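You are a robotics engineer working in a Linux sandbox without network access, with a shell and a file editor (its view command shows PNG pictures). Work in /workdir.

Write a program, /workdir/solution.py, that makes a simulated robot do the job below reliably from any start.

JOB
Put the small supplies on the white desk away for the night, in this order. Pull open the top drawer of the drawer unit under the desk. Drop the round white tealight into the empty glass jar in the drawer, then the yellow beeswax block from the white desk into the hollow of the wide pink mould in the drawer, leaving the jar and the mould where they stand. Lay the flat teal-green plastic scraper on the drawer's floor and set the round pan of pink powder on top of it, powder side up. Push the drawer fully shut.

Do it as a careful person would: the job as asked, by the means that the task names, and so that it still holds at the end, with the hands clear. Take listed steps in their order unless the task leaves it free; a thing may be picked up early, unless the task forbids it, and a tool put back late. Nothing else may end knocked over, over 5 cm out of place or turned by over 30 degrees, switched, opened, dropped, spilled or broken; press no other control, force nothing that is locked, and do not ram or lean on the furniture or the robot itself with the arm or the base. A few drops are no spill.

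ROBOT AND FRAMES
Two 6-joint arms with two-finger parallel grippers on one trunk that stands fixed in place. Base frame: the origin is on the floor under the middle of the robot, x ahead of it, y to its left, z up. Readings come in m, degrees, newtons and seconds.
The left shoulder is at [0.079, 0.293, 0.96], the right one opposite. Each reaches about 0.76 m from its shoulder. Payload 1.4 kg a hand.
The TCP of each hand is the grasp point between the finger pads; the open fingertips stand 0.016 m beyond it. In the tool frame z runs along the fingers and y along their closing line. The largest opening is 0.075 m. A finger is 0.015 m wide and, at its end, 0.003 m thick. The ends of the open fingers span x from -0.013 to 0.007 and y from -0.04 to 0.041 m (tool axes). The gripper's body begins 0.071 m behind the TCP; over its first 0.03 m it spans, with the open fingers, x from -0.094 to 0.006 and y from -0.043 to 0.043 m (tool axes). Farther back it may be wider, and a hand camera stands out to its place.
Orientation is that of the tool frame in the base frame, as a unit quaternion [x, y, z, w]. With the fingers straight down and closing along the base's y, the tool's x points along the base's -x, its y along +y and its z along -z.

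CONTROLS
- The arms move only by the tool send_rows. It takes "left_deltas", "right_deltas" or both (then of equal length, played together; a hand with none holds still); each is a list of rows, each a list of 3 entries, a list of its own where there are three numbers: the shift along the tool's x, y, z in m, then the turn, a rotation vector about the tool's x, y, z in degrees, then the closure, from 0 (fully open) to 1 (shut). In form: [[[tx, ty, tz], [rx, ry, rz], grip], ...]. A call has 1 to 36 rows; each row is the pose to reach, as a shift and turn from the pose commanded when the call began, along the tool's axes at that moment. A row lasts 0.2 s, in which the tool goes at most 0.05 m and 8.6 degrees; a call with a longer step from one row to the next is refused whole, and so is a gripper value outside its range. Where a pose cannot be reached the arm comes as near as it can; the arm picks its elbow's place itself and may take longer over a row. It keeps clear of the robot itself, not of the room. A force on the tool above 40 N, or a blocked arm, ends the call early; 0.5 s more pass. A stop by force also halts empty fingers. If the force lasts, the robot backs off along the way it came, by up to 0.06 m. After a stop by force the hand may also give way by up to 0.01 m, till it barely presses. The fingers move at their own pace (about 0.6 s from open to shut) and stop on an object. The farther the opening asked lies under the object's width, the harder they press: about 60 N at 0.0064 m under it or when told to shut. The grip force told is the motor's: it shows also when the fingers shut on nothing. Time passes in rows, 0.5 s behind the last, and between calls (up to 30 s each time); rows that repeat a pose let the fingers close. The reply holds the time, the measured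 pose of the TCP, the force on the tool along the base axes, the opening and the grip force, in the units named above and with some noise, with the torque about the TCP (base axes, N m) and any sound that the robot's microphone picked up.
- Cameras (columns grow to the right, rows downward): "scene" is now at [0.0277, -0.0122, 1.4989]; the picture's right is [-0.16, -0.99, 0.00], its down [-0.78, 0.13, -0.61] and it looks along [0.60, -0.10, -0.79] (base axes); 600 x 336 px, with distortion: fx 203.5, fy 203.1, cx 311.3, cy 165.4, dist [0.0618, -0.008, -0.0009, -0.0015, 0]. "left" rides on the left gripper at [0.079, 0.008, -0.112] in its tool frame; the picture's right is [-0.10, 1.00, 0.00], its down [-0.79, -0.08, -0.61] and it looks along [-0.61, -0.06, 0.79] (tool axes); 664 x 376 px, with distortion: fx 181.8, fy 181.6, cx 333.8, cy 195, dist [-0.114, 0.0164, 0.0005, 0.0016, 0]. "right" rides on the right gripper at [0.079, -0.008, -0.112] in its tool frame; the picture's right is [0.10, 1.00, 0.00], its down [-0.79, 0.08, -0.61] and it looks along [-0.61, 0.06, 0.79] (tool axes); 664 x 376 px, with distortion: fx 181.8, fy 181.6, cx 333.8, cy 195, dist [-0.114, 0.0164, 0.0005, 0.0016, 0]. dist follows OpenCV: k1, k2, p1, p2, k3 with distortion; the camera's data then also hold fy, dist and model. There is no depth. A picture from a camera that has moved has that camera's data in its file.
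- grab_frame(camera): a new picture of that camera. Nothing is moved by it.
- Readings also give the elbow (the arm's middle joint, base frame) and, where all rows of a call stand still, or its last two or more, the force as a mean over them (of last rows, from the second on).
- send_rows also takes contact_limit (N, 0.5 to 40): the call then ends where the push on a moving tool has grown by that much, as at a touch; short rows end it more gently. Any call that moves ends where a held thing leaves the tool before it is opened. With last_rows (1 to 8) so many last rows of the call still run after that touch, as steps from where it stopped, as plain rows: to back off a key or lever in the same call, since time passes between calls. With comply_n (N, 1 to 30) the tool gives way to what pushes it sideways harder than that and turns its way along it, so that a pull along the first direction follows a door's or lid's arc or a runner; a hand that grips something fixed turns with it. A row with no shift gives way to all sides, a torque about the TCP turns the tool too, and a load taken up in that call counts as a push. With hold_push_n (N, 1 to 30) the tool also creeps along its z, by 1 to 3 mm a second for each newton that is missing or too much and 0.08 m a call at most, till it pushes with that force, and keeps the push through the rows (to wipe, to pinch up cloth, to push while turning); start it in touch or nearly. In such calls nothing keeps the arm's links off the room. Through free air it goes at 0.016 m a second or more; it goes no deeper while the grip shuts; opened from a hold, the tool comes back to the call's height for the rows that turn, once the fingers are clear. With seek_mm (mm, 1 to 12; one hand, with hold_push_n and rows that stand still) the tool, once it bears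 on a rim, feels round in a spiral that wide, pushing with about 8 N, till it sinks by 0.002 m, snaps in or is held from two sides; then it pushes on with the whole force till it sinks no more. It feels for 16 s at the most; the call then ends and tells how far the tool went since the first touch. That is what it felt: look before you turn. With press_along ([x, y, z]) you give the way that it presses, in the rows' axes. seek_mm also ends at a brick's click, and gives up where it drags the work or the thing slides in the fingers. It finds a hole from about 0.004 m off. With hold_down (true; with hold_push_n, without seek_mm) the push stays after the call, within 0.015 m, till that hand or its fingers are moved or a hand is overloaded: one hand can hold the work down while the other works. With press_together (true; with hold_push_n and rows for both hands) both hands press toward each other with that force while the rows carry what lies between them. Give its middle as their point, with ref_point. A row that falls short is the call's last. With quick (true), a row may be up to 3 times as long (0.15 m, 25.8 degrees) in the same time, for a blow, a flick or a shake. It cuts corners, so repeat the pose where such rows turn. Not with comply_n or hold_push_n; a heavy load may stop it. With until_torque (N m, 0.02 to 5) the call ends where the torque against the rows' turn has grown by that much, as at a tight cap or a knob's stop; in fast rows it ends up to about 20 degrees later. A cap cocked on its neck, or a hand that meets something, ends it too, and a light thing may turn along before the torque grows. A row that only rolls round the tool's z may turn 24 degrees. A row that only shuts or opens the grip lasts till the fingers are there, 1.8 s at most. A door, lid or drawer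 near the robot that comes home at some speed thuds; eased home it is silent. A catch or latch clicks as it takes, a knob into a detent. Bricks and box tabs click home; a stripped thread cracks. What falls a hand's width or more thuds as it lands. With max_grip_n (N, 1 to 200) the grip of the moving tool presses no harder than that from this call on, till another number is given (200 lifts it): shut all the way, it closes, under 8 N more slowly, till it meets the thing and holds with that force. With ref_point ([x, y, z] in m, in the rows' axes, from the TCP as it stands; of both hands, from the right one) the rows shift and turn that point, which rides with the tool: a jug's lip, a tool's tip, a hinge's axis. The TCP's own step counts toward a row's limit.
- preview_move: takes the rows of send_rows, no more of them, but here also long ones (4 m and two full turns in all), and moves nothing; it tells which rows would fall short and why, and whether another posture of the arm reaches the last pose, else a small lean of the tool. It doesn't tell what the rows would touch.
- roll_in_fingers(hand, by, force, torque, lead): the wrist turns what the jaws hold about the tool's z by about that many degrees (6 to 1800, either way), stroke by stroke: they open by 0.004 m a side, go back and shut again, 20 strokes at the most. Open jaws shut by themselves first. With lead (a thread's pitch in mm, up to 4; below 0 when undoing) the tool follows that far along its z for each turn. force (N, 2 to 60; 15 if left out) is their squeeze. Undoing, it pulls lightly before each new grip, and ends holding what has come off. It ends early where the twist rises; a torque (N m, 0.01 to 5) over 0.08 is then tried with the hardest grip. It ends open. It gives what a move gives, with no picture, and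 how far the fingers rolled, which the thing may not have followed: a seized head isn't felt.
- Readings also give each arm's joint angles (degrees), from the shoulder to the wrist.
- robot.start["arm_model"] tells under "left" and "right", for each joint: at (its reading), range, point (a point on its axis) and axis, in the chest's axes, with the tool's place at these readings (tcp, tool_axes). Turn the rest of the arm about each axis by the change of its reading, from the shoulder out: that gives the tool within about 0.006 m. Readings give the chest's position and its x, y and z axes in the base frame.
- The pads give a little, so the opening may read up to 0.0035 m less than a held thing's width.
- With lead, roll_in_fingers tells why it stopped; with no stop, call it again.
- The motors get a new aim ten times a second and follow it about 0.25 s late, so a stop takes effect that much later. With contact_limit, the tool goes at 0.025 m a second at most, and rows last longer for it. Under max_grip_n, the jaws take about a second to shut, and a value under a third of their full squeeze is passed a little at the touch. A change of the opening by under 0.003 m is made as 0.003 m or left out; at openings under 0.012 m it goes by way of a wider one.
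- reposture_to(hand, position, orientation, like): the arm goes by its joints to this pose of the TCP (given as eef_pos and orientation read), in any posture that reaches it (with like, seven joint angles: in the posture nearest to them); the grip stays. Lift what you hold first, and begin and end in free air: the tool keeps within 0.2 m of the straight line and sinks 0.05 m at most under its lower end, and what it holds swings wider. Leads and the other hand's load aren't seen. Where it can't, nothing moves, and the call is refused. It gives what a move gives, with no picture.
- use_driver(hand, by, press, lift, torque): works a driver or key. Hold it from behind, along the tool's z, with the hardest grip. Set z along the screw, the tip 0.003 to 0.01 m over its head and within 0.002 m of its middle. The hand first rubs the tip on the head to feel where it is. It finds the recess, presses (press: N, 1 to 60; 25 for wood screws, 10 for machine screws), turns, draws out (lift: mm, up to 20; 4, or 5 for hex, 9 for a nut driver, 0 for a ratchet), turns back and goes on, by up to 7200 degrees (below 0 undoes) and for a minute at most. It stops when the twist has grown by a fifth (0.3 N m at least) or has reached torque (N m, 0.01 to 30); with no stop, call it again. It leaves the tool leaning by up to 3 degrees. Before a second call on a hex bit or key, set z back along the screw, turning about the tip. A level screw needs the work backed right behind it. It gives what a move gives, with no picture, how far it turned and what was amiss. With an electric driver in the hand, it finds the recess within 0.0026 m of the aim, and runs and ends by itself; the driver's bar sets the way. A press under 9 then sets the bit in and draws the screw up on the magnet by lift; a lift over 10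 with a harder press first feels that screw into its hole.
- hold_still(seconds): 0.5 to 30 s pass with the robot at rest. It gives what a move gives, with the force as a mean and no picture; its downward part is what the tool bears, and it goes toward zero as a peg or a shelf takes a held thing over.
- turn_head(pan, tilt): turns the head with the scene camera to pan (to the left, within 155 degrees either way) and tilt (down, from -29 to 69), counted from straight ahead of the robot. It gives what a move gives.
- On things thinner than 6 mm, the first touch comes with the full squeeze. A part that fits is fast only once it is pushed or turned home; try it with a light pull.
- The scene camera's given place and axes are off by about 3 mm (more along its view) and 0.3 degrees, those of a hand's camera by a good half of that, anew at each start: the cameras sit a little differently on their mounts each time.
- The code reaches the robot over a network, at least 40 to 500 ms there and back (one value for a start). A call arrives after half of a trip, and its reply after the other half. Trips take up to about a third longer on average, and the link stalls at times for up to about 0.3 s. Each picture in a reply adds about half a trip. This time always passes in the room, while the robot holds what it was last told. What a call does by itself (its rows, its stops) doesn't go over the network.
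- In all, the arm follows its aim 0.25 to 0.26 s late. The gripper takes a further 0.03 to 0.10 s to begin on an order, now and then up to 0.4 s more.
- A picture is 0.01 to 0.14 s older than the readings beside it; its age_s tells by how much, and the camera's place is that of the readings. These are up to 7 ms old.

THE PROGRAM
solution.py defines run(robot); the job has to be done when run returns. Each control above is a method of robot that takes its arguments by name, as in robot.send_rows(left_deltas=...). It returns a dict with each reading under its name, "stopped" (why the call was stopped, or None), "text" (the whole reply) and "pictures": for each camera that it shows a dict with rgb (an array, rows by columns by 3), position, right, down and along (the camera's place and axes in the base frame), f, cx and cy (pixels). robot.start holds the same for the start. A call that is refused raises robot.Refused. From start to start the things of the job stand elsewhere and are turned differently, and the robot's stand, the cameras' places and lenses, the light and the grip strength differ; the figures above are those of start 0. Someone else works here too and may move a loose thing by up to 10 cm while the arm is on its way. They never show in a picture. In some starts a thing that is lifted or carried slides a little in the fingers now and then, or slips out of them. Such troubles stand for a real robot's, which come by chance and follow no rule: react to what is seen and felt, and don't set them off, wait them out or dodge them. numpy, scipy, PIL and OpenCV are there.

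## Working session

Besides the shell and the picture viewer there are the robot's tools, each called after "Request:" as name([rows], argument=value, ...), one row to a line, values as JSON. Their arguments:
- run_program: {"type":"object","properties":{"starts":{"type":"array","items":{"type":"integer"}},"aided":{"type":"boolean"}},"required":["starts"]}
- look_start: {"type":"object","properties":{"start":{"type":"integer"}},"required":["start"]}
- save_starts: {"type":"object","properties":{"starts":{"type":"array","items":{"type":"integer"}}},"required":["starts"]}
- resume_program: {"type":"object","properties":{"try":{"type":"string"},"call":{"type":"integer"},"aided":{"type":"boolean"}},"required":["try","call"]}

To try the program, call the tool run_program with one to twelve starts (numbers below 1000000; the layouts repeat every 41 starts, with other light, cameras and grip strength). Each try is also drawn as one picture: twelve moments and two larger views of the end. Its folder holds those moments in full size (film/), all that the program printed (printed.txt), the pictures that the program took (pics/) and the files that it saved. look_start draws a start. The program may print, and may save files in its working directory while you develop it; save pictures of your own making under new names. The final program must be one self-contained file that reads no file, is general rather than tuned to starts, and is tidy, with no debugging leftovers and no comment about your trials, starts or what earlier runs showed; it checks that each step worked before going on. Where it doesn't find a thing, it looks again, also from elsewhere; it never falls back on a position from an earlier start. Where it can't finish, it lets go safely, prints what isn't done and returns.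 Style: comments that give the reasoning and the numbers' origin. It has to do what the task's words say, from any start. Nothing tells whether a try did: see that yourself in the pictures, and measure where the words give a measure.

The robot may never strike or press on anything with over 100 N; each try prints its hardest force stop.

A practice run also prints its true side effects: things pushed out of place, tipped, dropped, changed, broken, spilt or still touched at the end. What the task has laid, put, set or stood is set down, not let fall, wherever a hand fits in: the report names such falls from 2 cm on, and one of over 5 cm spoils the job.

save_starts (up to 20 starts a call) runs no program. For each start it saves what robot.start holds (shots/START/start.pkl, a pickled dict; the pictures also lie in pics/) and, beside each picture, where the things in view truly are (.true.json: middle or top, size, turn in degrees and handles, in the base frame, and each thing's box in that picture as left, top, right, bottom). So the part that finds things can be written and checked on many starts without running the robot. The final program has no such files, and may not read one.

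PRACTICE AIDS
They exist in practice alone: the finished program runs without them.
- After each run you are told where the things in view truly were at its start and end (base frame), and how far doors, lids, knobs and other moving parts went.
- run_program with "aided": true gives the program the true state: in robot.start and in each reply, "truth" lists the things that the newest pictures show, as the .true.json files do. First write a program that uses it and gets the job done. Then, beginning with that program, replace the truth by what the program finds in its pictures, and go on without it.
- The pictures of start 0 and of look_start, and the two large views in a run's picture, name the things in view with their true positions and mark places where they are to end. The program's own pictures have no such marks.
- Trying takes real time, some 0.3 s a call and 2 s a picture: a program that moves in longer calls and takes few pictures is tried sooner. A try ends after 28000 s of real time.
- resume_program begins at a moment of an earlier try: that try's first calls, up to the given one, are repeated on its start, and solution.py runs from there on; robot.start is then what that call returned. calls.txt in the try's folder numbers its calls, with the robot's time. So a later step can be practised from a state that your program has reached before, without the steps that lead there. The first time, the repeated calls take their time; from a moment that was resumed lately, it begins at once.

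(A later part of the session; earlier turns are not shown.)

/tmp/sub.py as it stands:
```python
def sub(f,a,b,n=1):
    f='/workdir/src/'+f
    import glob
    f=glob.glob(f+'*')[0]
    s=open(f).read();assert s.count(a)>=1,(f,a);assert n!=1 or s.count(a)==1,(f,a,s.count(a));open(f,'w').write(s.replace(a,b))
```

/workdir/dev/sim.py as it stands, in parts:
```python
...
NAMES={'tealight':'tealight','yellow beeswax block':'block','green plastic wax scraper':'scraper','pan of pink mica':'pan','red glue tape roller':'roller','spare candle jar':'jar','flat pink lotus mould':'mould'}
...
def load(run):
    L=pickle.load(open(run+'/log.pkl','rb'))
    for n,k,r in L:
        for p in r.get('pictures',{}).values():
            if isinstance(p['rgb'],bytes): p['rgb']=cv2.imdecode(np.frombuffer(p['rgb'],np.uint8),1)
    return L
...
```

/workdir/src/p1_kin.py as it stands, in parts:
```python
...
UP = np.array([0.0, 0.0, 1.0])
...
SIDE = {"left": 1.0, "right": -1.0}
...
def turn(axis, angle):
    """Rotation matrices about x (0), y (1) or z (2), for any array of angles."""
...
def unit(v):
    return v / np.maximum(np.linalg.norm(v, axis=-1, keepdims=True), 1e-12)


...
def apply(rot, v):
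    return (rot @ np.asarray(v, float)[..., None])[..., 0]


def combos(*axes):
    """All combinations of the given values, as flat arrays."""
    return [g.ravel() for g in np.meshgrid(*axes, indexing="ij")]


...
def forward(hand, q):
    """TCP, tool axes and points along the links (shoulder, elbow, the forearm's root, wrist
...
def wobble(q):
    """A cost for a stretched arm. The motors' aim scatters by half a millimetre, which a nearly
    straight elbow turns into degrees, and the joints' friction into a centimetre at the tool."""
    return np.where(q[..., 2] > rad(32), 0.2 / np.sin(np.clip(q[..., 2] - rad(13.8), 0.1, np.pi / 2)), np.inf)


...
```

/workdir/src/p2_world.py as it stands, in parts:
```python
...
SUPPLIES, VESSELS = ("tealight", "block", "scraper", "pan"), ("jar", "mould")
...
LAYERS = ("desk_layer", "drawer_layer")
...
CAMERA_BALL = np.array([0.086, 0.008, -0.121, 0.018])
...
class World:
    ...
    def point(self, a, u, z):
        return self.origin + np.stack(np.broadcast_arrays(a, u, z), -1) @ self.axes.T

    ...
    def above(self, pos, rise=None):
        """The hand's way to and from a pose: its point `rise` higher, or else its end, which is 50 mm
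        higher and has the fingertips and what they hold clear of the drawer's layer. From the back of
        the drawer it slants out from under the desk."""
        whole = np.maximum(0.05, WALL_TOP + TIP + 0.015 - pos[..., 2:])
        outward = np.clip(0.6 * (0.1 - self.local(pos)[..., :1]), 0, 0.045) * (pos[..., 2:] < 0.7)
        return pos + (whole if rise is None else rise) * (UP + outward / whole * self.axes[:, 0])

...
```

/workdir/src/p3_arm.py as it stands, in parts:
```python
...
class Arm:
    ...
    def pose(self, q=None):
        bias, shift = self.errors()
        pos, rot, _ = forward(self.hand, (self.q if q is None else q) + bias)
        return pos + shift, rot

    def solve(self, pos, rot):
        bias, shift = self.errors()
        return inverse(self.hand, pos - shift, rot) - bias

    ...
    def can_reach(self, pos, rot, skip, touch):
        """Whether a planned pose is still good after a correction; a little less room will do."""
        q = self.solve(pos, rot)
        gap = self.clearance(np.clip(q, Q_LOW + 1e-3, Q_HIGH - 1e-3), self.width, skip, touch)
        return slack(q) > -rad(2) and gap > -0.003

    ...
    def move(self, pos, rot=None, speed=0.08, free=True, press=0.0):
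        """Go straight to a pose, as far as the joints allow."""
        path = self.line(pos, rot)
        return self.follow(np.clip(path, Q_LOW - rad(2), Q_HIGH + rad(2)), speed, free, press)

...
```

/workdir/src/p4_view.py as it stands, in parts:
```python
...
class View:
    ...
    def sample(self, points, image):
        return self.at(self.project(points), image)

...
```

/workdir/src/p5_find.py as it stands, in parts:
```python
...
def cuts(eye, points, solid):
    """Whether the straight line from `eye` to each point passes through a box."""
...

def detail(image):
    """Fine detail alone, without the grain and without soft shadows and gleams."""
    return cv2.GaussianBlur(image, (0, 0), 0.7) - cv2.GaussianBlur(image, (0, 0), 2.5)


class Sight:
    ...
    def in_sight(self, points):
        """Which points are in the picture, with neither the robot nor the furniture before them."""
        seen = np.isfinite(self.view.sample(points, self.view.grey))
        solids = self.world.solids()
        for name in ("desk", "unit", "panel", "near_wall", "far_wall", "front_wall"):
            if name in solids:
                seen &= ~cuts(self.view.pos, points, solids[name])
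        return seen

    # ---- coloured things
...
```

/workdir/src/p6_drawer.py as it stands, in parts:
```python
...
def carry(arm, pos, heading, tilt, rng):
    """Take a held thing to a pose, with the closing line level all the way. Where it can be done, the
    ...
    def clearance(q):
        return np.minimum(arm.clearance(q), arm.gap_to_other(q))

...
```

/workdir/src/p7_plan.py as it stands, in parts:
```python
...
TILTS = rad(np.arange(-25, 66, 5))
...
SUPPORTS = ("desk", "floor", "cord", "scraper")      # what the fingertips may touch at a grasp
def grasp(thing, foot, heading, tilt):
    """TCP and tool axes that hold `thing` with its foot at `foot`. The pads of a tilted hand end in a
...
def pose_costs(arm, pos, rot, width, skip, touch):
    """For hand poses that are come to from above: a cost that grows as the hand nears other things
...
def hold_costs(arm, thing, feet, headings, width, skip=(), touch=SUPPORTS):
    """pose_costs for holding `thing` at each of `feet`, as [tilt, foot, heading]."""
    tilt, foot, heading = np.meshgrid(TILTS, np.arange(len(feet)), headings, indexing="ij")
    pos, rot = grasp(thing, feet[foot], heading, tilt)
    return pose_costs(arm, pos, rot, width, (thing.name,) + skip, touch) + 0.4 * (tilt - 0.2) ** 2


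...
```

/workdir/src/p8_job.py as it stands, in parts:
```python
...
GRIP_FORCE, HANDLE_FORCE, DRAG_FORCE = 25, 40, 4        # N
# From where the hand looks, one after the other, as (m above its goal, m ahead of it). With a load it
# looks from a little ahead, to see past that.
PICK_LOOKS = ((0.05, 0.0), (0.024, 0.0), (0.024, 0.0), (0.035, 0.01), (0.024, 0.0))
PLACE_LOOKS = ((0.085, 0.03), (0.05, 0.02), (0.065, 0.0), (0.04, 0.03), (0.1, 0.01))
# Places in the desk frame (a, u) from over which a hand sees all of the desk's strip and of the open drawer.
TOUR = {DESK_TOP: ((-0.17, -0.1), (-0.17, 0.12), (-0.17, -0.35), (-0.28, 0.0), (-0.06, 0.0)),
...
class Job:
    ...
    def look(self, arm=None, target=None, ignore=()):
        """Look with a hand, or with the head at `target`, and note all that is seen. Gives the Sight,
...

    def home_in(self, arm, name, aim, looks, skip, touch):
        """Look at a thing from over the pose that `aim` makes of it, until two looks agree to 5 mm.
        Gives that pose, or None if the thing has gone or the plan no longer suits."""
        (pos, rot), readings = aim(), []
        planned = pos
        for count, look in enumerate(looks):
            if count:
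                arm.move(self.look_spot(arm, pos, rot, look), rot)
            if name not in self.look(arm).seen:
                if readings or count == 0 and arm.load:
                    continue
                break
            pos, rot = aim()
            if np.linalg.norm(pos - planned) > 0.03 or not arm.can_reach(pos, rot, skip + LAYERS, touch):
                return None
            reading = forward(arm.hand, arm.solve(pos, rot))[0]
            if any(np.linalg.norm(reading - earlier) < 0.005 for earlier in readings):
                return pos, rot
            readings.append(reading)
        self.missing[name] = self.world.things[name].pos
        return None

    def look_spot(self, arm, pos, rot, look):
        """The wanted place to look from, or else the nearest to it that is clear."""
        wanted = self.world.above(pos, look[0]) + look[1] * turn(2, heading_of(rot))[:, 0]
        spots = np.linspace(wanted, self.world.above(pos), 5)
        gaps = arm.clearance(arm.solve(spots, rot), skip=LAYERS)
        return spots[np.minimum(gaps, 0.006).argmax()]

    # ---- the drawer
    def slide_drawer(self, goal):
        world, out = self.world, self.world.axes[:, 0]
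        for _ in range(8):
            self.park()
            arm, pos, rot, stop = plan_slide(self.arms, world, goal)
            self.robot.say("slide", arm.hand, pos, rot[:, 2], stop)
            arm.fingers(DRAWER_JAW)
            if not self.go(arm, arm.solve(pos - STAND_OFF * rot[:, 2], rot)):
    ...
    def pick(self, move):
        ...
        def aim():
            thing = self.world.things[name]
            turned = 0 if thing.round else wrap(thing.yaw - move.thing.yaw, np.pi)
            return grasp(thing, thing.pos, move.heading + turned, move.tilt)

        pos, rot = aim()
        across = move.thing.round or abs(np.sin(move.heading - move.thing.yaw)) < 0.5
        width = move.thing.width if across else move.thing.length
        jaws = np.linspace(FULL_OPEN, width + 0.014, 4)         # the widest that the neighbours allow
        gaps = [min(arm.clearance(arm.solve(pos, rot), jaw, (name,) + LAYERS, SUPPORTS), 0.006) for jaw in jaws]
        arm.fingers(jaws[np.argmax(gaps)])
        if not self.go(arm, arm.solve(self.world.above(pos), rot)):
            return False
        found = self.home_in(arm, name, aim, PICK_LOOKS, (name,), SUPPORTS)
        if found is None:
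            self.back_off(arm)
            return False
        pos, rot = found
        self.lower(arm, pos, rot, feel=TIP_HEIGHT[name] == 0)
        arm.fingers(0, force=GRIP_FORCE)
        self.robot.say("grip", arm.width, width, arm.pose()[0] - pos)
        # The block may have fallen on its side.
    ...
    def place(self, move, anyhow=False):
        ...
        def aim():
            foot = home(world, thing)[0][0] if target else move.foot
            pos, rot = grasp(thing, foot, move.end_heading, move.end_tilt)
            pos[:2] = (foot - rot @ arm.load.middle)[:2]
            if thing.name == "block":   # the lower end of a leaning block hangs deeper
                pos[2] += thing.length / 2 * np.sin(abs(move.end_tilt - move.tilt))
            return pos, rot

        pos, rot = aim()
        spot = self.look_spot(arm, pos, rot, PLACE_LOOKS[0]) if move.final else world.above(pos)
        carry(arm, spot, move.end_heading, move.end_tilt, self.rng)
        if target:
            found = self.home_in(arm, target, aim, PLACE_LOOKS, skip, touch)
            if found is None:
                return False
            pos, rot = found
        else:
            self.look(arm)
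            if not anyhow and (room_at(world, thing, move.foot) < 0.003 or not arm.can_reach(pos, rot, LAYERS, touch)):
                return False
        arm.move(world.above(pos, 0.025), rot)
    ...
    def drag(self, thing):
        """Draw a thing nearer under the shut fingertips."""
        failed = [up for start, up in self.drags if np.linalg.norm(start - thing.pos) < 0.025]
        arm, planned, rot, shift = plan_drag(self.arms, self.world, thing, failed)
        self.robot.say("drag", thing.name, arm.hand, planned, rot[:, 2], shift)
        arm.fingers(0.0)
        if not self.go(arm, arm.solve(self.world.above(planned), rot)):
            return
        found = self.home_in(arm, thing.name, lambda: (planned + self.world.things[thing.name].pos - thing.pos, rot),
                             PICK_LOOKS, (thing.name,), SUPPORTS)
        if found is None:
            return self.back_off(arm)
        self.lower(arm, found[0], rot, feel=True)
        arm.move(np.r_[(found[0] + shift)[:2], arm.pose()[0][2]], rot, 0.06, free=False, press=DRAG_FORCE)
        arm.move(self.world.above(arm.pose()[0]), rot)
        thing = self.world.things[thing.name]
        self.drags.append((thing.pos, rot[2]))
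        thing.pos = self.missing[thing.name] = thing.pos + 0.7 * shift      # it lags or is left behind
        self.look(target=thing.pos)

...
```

View /tmp/a.png

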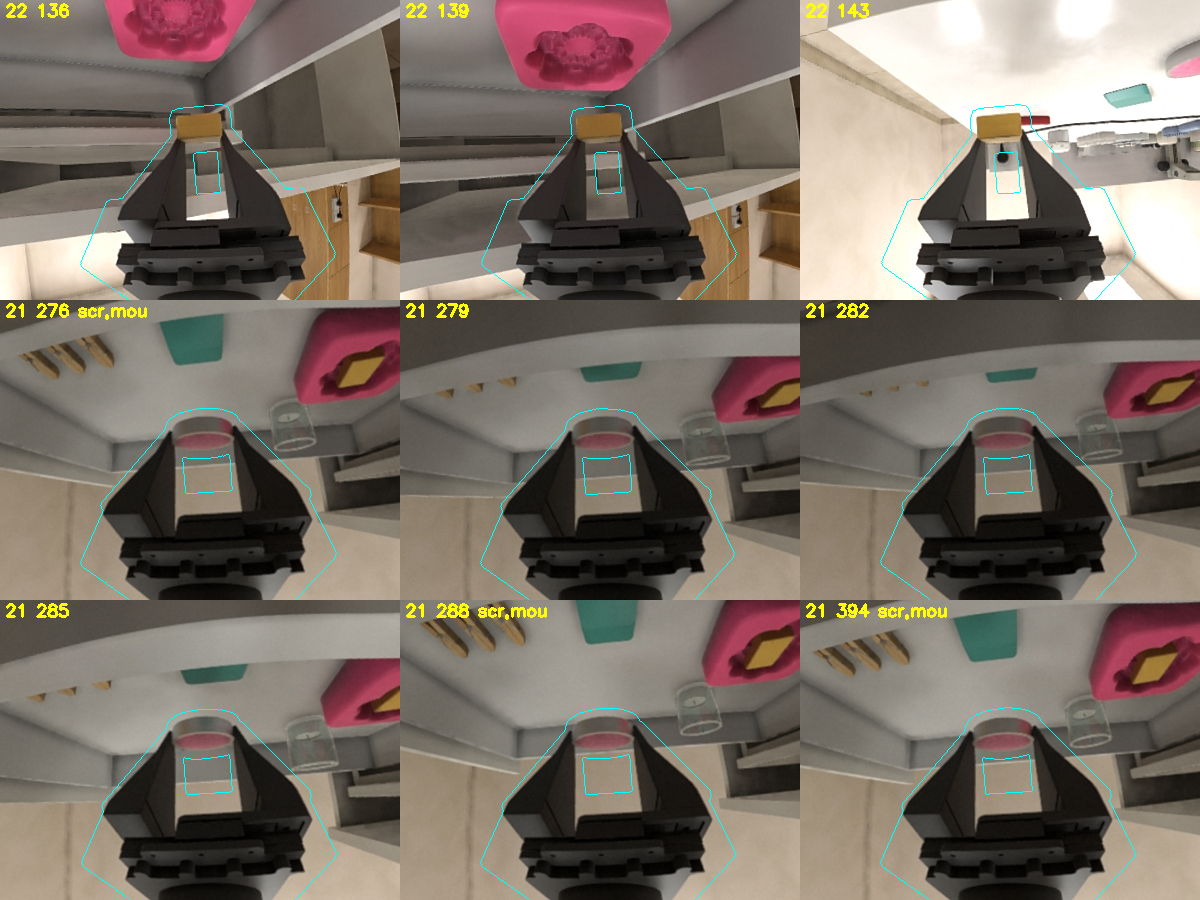

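```bash
cd /workdir && cat > /tmp/e6.py <<'E'
exec(open('/tmp/sub.py').read())
sub('p5','''def detail(image):''','''def screened(world, eye, points, also=()):
    """Whether the furniture, or a thing named in `also`, stands between `eye` and each point."""
    solids, names = world.solids(), ("desk", "unit", "panel", "near_wall", "far_wall", "front_wall") + also
    return np.any([cuts(eye, points, solids[name]) for name in names if name in solids], axis=0)


def detail(image):''')
sub('p5','''        seen = np.isfinite(self.view.sample(points, self.view.grey))
        solids = self.world.solids()
        for name in ("desk", "unit", "panel", "near_wall", "far_wall", "front_wall"):
            if name in solids:
                seen &= ~cuts(self.view.pos, points, solids[name])
        return seen
''','''        return np.isfinite(self.view.sample(points, self.view.grey)) & ~screened(self.world, self.view.pos, points)
''')
sub('p7','''    """pose_costs for holding `thing` at each of `feet`, as [tilt, foot, heading]."""
    tilt, foot, heading = np.meshgrid(TILTS, np.arange(len(feet)), headings, indexing="ij")
    pos, rot = grasp(thing, feet[foot], heading, tilt)
    return pose_costs(arm, pos, rot, width, (thing.name,) + skip, touch) + 0.4 * (tilt - 0.2) ** 2
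''','''    """pose_costs for holding `thing` at each of `feet`, as [tilt, foot, heading], and more where the
    drawer's wall or the mould would hide that place from the hand's camera."""
    tilt, foot, heading = np.meshgrid(TILTS, np.arange(len(feet)), headings, indexing="ij")
    pos, rot = grasp(thing, feet[foot], heading, tilt)
    eye, ahead = arm.world.above(pos, 0.06) + apply(rot, CAMERA_BALL[:3] * [1, 0, 1]), turn(2, heading)[..., 0]
    hidden = sum(screened(arm.world, eye, feet[foot] + 0.007 * UP - near * ahead, () if "mould" in skip else ("mould",))
                 for near in (0.0, 0.02, 0.04))
    return pose_costs(arm, pos, rot, width, (thing.name,) + skip, touch) + 0.4 * (tilt - 0.2) ** 2 + 0.4 * hidden
''')
s=open('/workdir/src/p8_job.py').read()
i=s.index('# From where the hand looks');j=s.index('# Places in the desk frame')
s=s[:i]+s[j:]
i=s.index('    def home_in(');j=s.index('    # ---- the drawer')
s=s[:i]+'''    def home_in(self, arm, name, aim, skip, touch):
        """Look at a thing from near the pose that `aim` makes of it, until two looks agree to 5 mm.
        Gives that pose, or None if the thing has gone or the plan no longer suits."""
        (pos, rot), readings, blind = aim(), [], []
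        planned = pos
        for count in range(7):
            sight, thing = self.look(arm), self.world.things[name]
            if name not in sight.seen:
                blind.append(arm.pose()[0])
                if len(blind) > 2 + len(readings):
                    break
            elif count or sight.in_sight(thing.outline(0.002) + 0.001 * UP).mean() > 0.9:     # else a better view comes
                pos, rot = aim()
                if np.linalg.norm(pos - planned) > 0.03 or not arm.can_reach(pos, rot, skip + LAYERS, touch):
                    return None
                reading = forward(arm.hand, arm.solve(pos, rot))[0]
                if any(np.linalg.norm(reading - earlier) < 0.005 for earlier in readings):
                    return pos, rot
                readings.append(reading)
            arm.move(look_spot(arm, sight.view, thing, pos, rot, blind), rot)
        self.missing[name] = thing.pos
        arm.barred.append(arm.solve(pos, rot))      # if it is still there, come at it in another way
        return None

'''+s[j:]
open('/workdir/src/p8_job.py','w').write(s)
sub('p8','aim, PICK_LOOKS, (name,), SUPPORTS)','aim, (name,), SUPPORTS)')
sub('p8','aim, PLACE_LOOKS, skip','aim, skip')
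sub('p8','''                             PICK_LOOKS, (thing.name,)''','''                             (thing.name,)''')
sub('p8','''        spot = self.look_spot(arm, pos, rot, PLACE_LOOKS[0]) if move.final else world.above(pos)
        carry(arm, spot, move''','''        carry(arm, world.above(pos), move''')
open('/workdir/src/p6_drawer.py','w').write(open('/workdir/src/p6_drawer.py').read().rstrip('\n')+'''


def look_spot(arm, view, thing, pos, rot, blind):
    """Where to move the hand for its next look at a thing, judged from its present `view`: as near to
    its goal `pos` as leaves the whole thing in sight, at over 25 degrees, and not where it was `blind`."""
    world, here = arm.world, arm.pose()[0]
    rise, ahead = combos([0.024, 0.037, 0.05, 0.065, 0.085, 0.11], np.arange(-0.06, 0.041, 0.02))
    spots = world.above(pos, rise[:, None]) + ahead[:, None] * unit((here - view.pos) * [1, 1, 0])
    moves, outline = (spots - here)[:, None], thing.outline(0.006) + 0.001 * UP
    shown = (np.isfinite(view.sample(outline - moves, view.grey))
             & ~screened(world, view.pos + moves, outline, () if thing.name == "mould" else ("mould",)))
    steep = unit(view.pos + moves[:, 0] - outline[-1])[:, 2]
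    ways = arm.solve(np.concatenate([np.linspace(end, spots, 5)[1:] for end in (here, world.above(pos, 0.025))]), rot)
    cost = (20 * np.linalg.norm(spots - pos, axis=1) + 10 * (1 - shown.mean(1)) + 10 * np.maximum(0.42 - steep, 0)
            + 1500 * np.maximum(0.006 - arm.clearance(ways, skip=LAYERS).min(0), 0) + np.minimum(wobble(ways[-1]), 5)
            + sum(4 * (np.linalg.norm(spots - spot, axis=1) < 0.018) for spot in blind))
    return spots[cost.argmin()]


''')
sub('p6','steep = unit(view.pos + moves[:, 0] - outline[-1])[:, 2]','steep = unit(view.pos + moves[:, 0] - thing.pos - thing.height * UP)[:, 2]')
E
python3 /tmp/e6.py; python3 /tmp/t4.py 0 2 3 21 22 7 5 8
cat > /tmp/w12.py <<'E'
# jumps of things while no hand is near
exec(open('/workdir/dev/sim.py').read())
import os
n=0
for f in sorted(glob.glob('runs/%s*/log.pkl'%sys.argv[1])):
    L=pickle.load(open(f,'rb'));prev={};near={};n+=1;D=None
    for i,(c,k,r) in enumerate(L):
        H=[np.array(r[h+'_eef_pos']) for h in SIDE if h+'_eef_pos' in r]
        for t in r.get('truth') or []:
            if t['name']=='top drawer unit drawer': D=t['now']
        for nm,(p,_) in prev.items():
            if any(np.linalg.norm(x-p)<.04 for x in H): near[nm]=True
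        for t in r.get('truth') or []:
            nm=NAMES.get(t['name']);p=np.array(t['centre'])
            if not nm or np.linalg.norm(p[:2])>1.05 or p[2]<.7 and nm in SUPPLIES: continue
            if nm in prev and .012<np.linalg.norm(p-prev[nm][0])<.2 and not near.get(nm) and (p[2]>.7 or abs(D-prev[nm][1])<.003 and D>.52): print(f[5:-8],i,nm,p-prev[nm][0])
            if nm not in prev or np.linalg.norm(p-prev[nm][0])>.012: near[nm]=any(np.linalg.norm(x-p)<.04 for x in H)
            prev[nm]=(p,D)
print(n,'runs')
E
python3 /tmp/w12.py '0[12]'
```

```text
multiprocessing.pool.RemoteTraceback: 
"""
Traceback (most recent call last):
  File "/tmp/t4.py", line 3, in job
    w,A=setup(s)
        ~~~~~^^^
  File "<string>", line 20, in setup
NameError: name 'parked' is not defined
"""

The above exception was the direct cause of the following exception:

Traceback (most recent call last):
  File "/tmp/t4.py", line 23, in <module>
    for r in p.imap(job,[int(x) for x in sys.argv[1:]] or range(40)): print(r)
             ~~~~~~^^^^^^^^^^^^^^^^^^^^^^^^^^^^^^^^^^^^^^^^^^^^^^^^^
NameError: name 'parked' is not defined
Traceback (most recent call last):
  File "/tmp/w12.py", line 14, in <module>
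    nm=NAMES.get(t['name']);p=np.array(t['centre'])
                                       ~^^^^^^^^^^
KeyError: 'centre'
```

```bash
cd /workdir && cp solution.py /tmp/solution_024.py && cat src/p6_drawer.py && grep -n '^# -----' solution.py && wc -l src/*.py && cat build.sh
```

```text
def look_spot(arm, view, thing, pos, rot, blind):
    """Where to move the hand for its next look at a thing, judged from its present `view`: as near to
    its goal `pos` as leaves the whole thing in sight, at over 25 degrees, and not where it was `blind`."""
    world, here = arm.world, arm.pose()[0]
    rise, ahead = combos([0.024, 0.037, 0.05, 0.065, 0.085, 0.11], np.arange(-0.06, 0.041, 0.02))
    spots = world.above(pos, rise[:, None]) + ahead[:, None] * unit((here - view.pos) * [1, 1, 0])
    moves, outline = (spots - here)[:, None], thing.outline(0.006) + 0.001 * UP
    shown = (np.isfinite(view.sample(outline - moves, view.grey))
             & ~screened(world, view.pos + moves, outline, () if thing.name == "mould" else ("mould",)))
    steep = unit(view.pos + moves[:, 0] - thing.pos - thing.height * UP)[:, 2]
    ways = arm.solve(np.concatenate([np.linspace(end, spots, 5)[1:] for end in (here, world.above(pos, 0.025))]), rot)
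    cost = (20 * np.linalg.norm(spots - pos, axis=1) + 10 * (1 - shown.mean(1)) + 10 * np.maximum(0.42 - steep, 0)
            + 1500 * np.maximum(0.006 - arm.clearance(ways, skip=LAYERS).min(0), 0) + np.minimum(wobble(ways[-1]), 5)
            + sum(4 * (np.linalg.norm(spots - spot, axis=1) < 0.018) for spot in blind))
    return spots[cost.argmin()]


24:# ---------------------------------------------------------------- kinematics
135:# ------------------------------------------------------------------ the room
293:# -------------------------------------------------------------------- an arm
549:# -------------------------------------------------------------- finding a way
597:# ------------------------------------------------------------------ pictures
763:# ------------------------------------------------------------ finding the desk
854:# -------------------------------------------------------------- finding things
1181:# ------------------------------------------------------------------ travelling
1243:# ------------------------------------------------------------------ the drawer
1311:# ------------------------------------------------------- picking and placing
1499:# --------------------------------------------------------------------- the job
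     6 src/dev_a.py
    47 src/dev_b.py
     6 src/dev_c.py
    35 src/dev_d.py
    51 src/dev_log.py
   134 src/p1_kin.py
   158 src/p2_world.py
   304 src/p3_arm.py
   257 src/p4_view.py
   328 src/p5_find.py
    20 src/p6_drawer.py
   192 src/p7_plan.py
   486 src/p8_job.py
  2024 total
#!/bin/sh
# ./build.sh dev_a  -> development build;  ./build.sh  -> final program
cd /workdir
if [ -n "$1" ]; then cat src/p*.py src/dev_log.py src/$1.py > solution.py; else cat src/p*.py | grep -v '\.say(' > solution.py; fi
python3 -m py_compile solution.py
```

```bash
cd /workdir && python3 - <<'E'
s=open('/tmp/solution_024.py').read()
a=s.index('# ------------------------------------------------------------------ travelling')
b=s.index('# ------------------------------------------------------- picking and placing')
old=s[a:b].rstrip('\n')
new=open('src/p6_drawer.py').read().strip('\n')
t='\n\n'+old+'\n\n\n'+new+'\n'
open('src/p6_drawer.py','w').write(t)
E
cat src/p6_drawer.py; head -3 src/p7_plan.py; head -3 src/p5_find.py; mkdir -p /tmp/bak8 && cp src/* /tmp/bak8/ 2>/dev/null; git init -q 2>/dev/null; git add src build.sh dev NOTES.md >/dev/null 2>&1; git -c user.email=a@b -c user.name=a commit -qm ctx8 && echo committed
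```

```text
# ------------------------------------------------------------------ travelling
def parked(hand):
    """Folded, hand down, swung out to its own side: clear of the work and of the head's view."""
    return rad([88.0 * SIDE[hand], -5, 98, 80, 0, 0])


def travel(arm, goal, rng):
    """Take an empty hand to a posture, round everything that is known."""
    halts = 0
    for margin in (0.03, 0.03, 0.018, 0.018, 0.008, 0.008):
        way = find_way(arm.q, goal, lambda q: q, spare_gap(arm, np.stack([arm.q, goal]), margin), Q_LOW, Q_HIGH, rng)
        if way is not None and (arm.follow(way, 0.2) or np.abs((arm.q - goal) * LEVER).sum() < 0.04):
            return
        halts += way is not None
        if halts == 2:                  # something unknown is in the way
            break
    arm.barred.append(goal)
    raise NoWay("the %s arm finds no clear way" % arm.hand)


def carry(arm, pos, heading, tilt, rng):
    """Take a held thing to a pose, with the closing line level all the way. Where it can be done, the
    way stays low over the desk and the drawer, so that nothing could fall to the floor."""
    base = mount(arm.hand) * [1, 1, 0]

    def polar(p, yaw, lean):
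        bearing = np.arctan2(*(p - base)[1::-1])
        return np.array([bearing, np.hypot(*(p - base)[:2]), p[2], wrap(yaw - bearing), lean])

    def postures(x):
        p = base + np.stack([x[:, 1] * np.cos(x[:, 0]), x[:, 1] * np.sin(x[:, 0]), x[:, 2]], 1)
        return np.clip(arm.solve(p, pointing(x[:, 0] + x[:, 3], x[:, 4])), Q_LOW - rad(2), Q_HIGH + rad(2))

    # Each try allows more: less room, a way beside the furniture, a higher one, and a lean of the hand.
    for margin, beside, top, sway in ((0.02, 0.005, 0.87, 0.01), (0.012, 0.005, 0.87, 0.15), (0.012, 0.04, 0.9, 0.3),
                                      (0.01, 1.0, 0.95, 0.3), (0.004, 1.0, 1.0, 0.5), (0.002, 1.0, 1.0, 0.5)):
        here, rot = arm.pose()
        ends = np.stack([polar(here, heading_of(rot), tilt_of(rot)), polar(pos, heading, tilt)])
        over, spare = arm.world.overhang(np.stack([here, pos])).max() + beside, spare_gap(arm, postures(ends), margin)
        way = find_way(*ends, postures, lambda q: np.minimum(spare(q), over - arm.world.overhang(arm.pose(q)[0])),
                       np.array([-2.0, 0.12, 0.56, -2.2, ends[:, 4].min() - sway]),
                       np.array([2.0, 0.72, top, 2.2, ends[:, 4].max() + sway]), rng)
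        if way is not None and (arm.follow(way, 0.15) or np.linalg.norm(arm.pose()[0] - pos) < 0.025):
            return
    arm.barred.append(arm.solve(pos, pointing(heading, tilt)))
    raise NoWay("the %s arm finds no clear way" % arm.hand)


def spare_gap(arm, ends, margin):
    """Clearance beyond the margin. Near an end that is itself tighter, the margin shrinks to suit."""
    def clearance(q):
        return np.minimum(arm.clearance(q), arm.gap_to_other(q))

    tight = clearance(np.clip(ends, Q_LOW + 1e-3, Q_HIGH - 1e-3)) - 0.002

    def gap_at(q):
        away = np.abs((q[:, None] - ends) * LEVER).sum(-1)
        near = np.where(away.min(1, keepdims=True) < 0.04, np.clip(q, Q_LOW + 1e-3, Q_HIGH - 1e-3), q)
        return clearance(near) - np.minimum(margin, (tight + 0.1 * away).min(1))
    return gap_at


# ------------------------------------------------------------------ the drawer
DRAWER_JAW = 0.042          # the opening that comes at the handle
STAND_OFF = 0.055           # the hand looks at the handle from this far back


def drawer_holds(world):
    """Ways to hold the shut drawer's bar, from the front and above, with the hand swung about its
    closing line: TCP, tool axes and a cost for each. The bar's posts stand 64 mm from its middle."""
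    u, pitch, swing, flip = combos([-0.04, -0.02, 0, 0.02, 0.04], rad(np.arange(10, 71, 10)),
                                   rad(np.arange(-50, 51, 10)), [0, np.pi])
    facing = np.array([[0, 0, -1.0], [1, 0, 0], [0, -1, 0]])
    rot = world.axes @ turn(1, -pitch) @ facing @ turn(1, swing) @ turn(2, flip)
    return world.point(0.0, u, BAR_Z) + 0.002 * rot[..., 2], rot, 0.3 * swing ** 2 + 8 * np.abs(u) + 0.2 * (pitch - 0.5) ** 2


def plan_slide(arms, world, goal):
    """The hold that takes the drawer toward the opening `goal` in the fewest grips: the arm, its
    pose and the opening at which it has to let go."""
    pos, rot, cost = drawer_holds(world)
    now, out = world.opening, world.axes[:, 0]
    stops = np.linspace(now, goal, int(abs(goal - now) / 0.03) + 2)
    gaps = []
    try:
        for stop in stops:
            world.slide_to(stop)
            at = pos + stop * out
            gaps.append([np.min([
                arm.clearance(arm.solve(at, rot), DRAWER_JAW, skip=("handle",)) + 0.002,
                arm.clearance(arm.solve(at - STAND_OFF * rot[..., 2], rot), DRAWER_JAW),
                slack(arm.solve(at, rot)) * 0.15 + 0.002, 0.004 / wobble(arm.solve(at, rot)),
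                # The command has to run some way ahead of the drawer.
                slack(arm.solve(at + 0.035 * np.sign(goal - now) * out, rot)) * 0.15 + 0.008], axis=0) for arm in arms])
    finally:
        world.slide_to(now)
    gaps = np.array(gaps)                           # stop, arm, hold
    # Backward from the goal: the cheapest chain of grips from each stop on.
    rest, first = np.r_[np.full(len(stops) - 1, np.inf), 0.0], {}
    for i in range(len(stops) - 2, -1, -1):
        least = np.minimum.accumulate(gaps[i:], axis=0)[1:]
        total = np.where(least > 0.005, 1 + cost + 0.006 / np.clip(least, 1e-3, 0.02), np.inf) + rest[i + 1:, None, None]
        rest[i], first[i] = total.min(), np.unravel_index(total.argmin(), total.shape)
    if not np.isfinite(rest[0]):
        raise Trouble("the drawer's handle is out of reach")
    span, which, k = first[0]
    return arms[which], pos[k] + now * out, rot[k], stops[span + 1]


def viewpoint(arms, target, ranges):
    """The arm and posture from which a hand's camera best sees `target`, clear of its own fingers
    and from one of the given distances (the first is the one wanted)."""
    best = (np.inf, None, None)
    for arm in arms:
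        bearing = np.arctan2(*(target - mount(arm.hand))[1::-1])
        yaw, tilt, far = combos(bearing + rad(np.arange(-90, 91, 22.5)), rad(np.arange(-30, 61, 10)), ranges)
        rot = pointing(yaw, tilt)
        sight = apply(rot, SIGHT)
        q = arm.solve(target - far[:, None] * sight - apply(rot, CAMERA_BALL[:3] * [1, 0, 1]), rot)
        line = target - np.linspace(0.15, 1, 18)[:, None, None] * far[:, None] * sight
        furniture = arm.world.solids([*SIZE, *BYSTANDERS, *LAYERS]).values()
        open_view = np.min([distance(line, solid).min(0) for solid in furniture], axis=0)
        cost = (3 * (1 + sight[:, 2]) + 4 * np.abs(far - ranges[0]) + 0.3 * np.abs((q - arm.q) * LEVER).sum(1)
                + 10 * np.maximum(0.04 - open_view, 0) + wobble(q))
        cost[(arm.clearance(q) < 0.025) | (slack(q) < rad(3)) | (open_view < 0.005)] = np.inf
        if cost.min() < best[0]:
            best = (cost.min(), arm, q[cost.argmin()])
    return best[1:]


def look_spot(arm, view, thing, pos, rot, blind):
    """Where to move the hand for its next look at a thing, judged from its present `view`: as near to
    its goal `pos` as leaves the whole thing in sight, at over 25 degrees, and not where it was `blind`."""
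    world, here = arm.world, arm.pose()[0]
    rise, ahead = combos([0.024, 0.037, 0.05, 0.065, 0.085, 0.11], np.arange(-0.06, 0.041, 0.02))
    spots = world.above(pos, rise[:, None]) + ahead[:, None] * unit((here - view.pos) * [1, 1, 0])
    moves, outline = (spots - here)[:, None], thing.outline(0.006) + 0.001 * UP
    shown = (np.isfinite(view.sample(outline - moves, view.grey))
             & ~screened(world, view.pos + moves, outline, () if thing.name == "mould" else ("mould",)))
    steep = unit(view.pos + moves[:, 0] - thing.pos - thing.height * UP)[:, 2]
    ways = arm.solve(np.concatenate([np.linspace(end, spots, 5)[1:] for end in (here, world.above(pos, 0.025))]), rot)
    cost = (20 * np.linalg.norm(spots - pos, axis=1) + 10 * (1 - shown.mean(1)) + 10 * np.maximum(0.42 - steep, 0)
            + 1500 * np.maximum(0.006 - arm.clearance(ways, skip=LAYERS).min(0), 0) + np.minimum(wobble(ways[-1]), 5)
            + sum(4 * (np.linalg.norm(spots - spot, axis=1) < 0.018) for spot in blind))
    return spots[cost.argmin()]
# ------------------------------------------------------- picking and placing
# A thing is taken with a level closing line and set down with the hand at the same tilt, so that
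# it stays level. Far places need a tilted hand, near ones an upright one. The two things that are
# -------------------------------------------------------------- finding things
# The coloured part of each thing, from the middle of its foot, as measured in close pictures. Of the
# pan it is the powder. The scraper is ground to an edge at one end, and the mould tapers to its foot.bash: git: command not found
```

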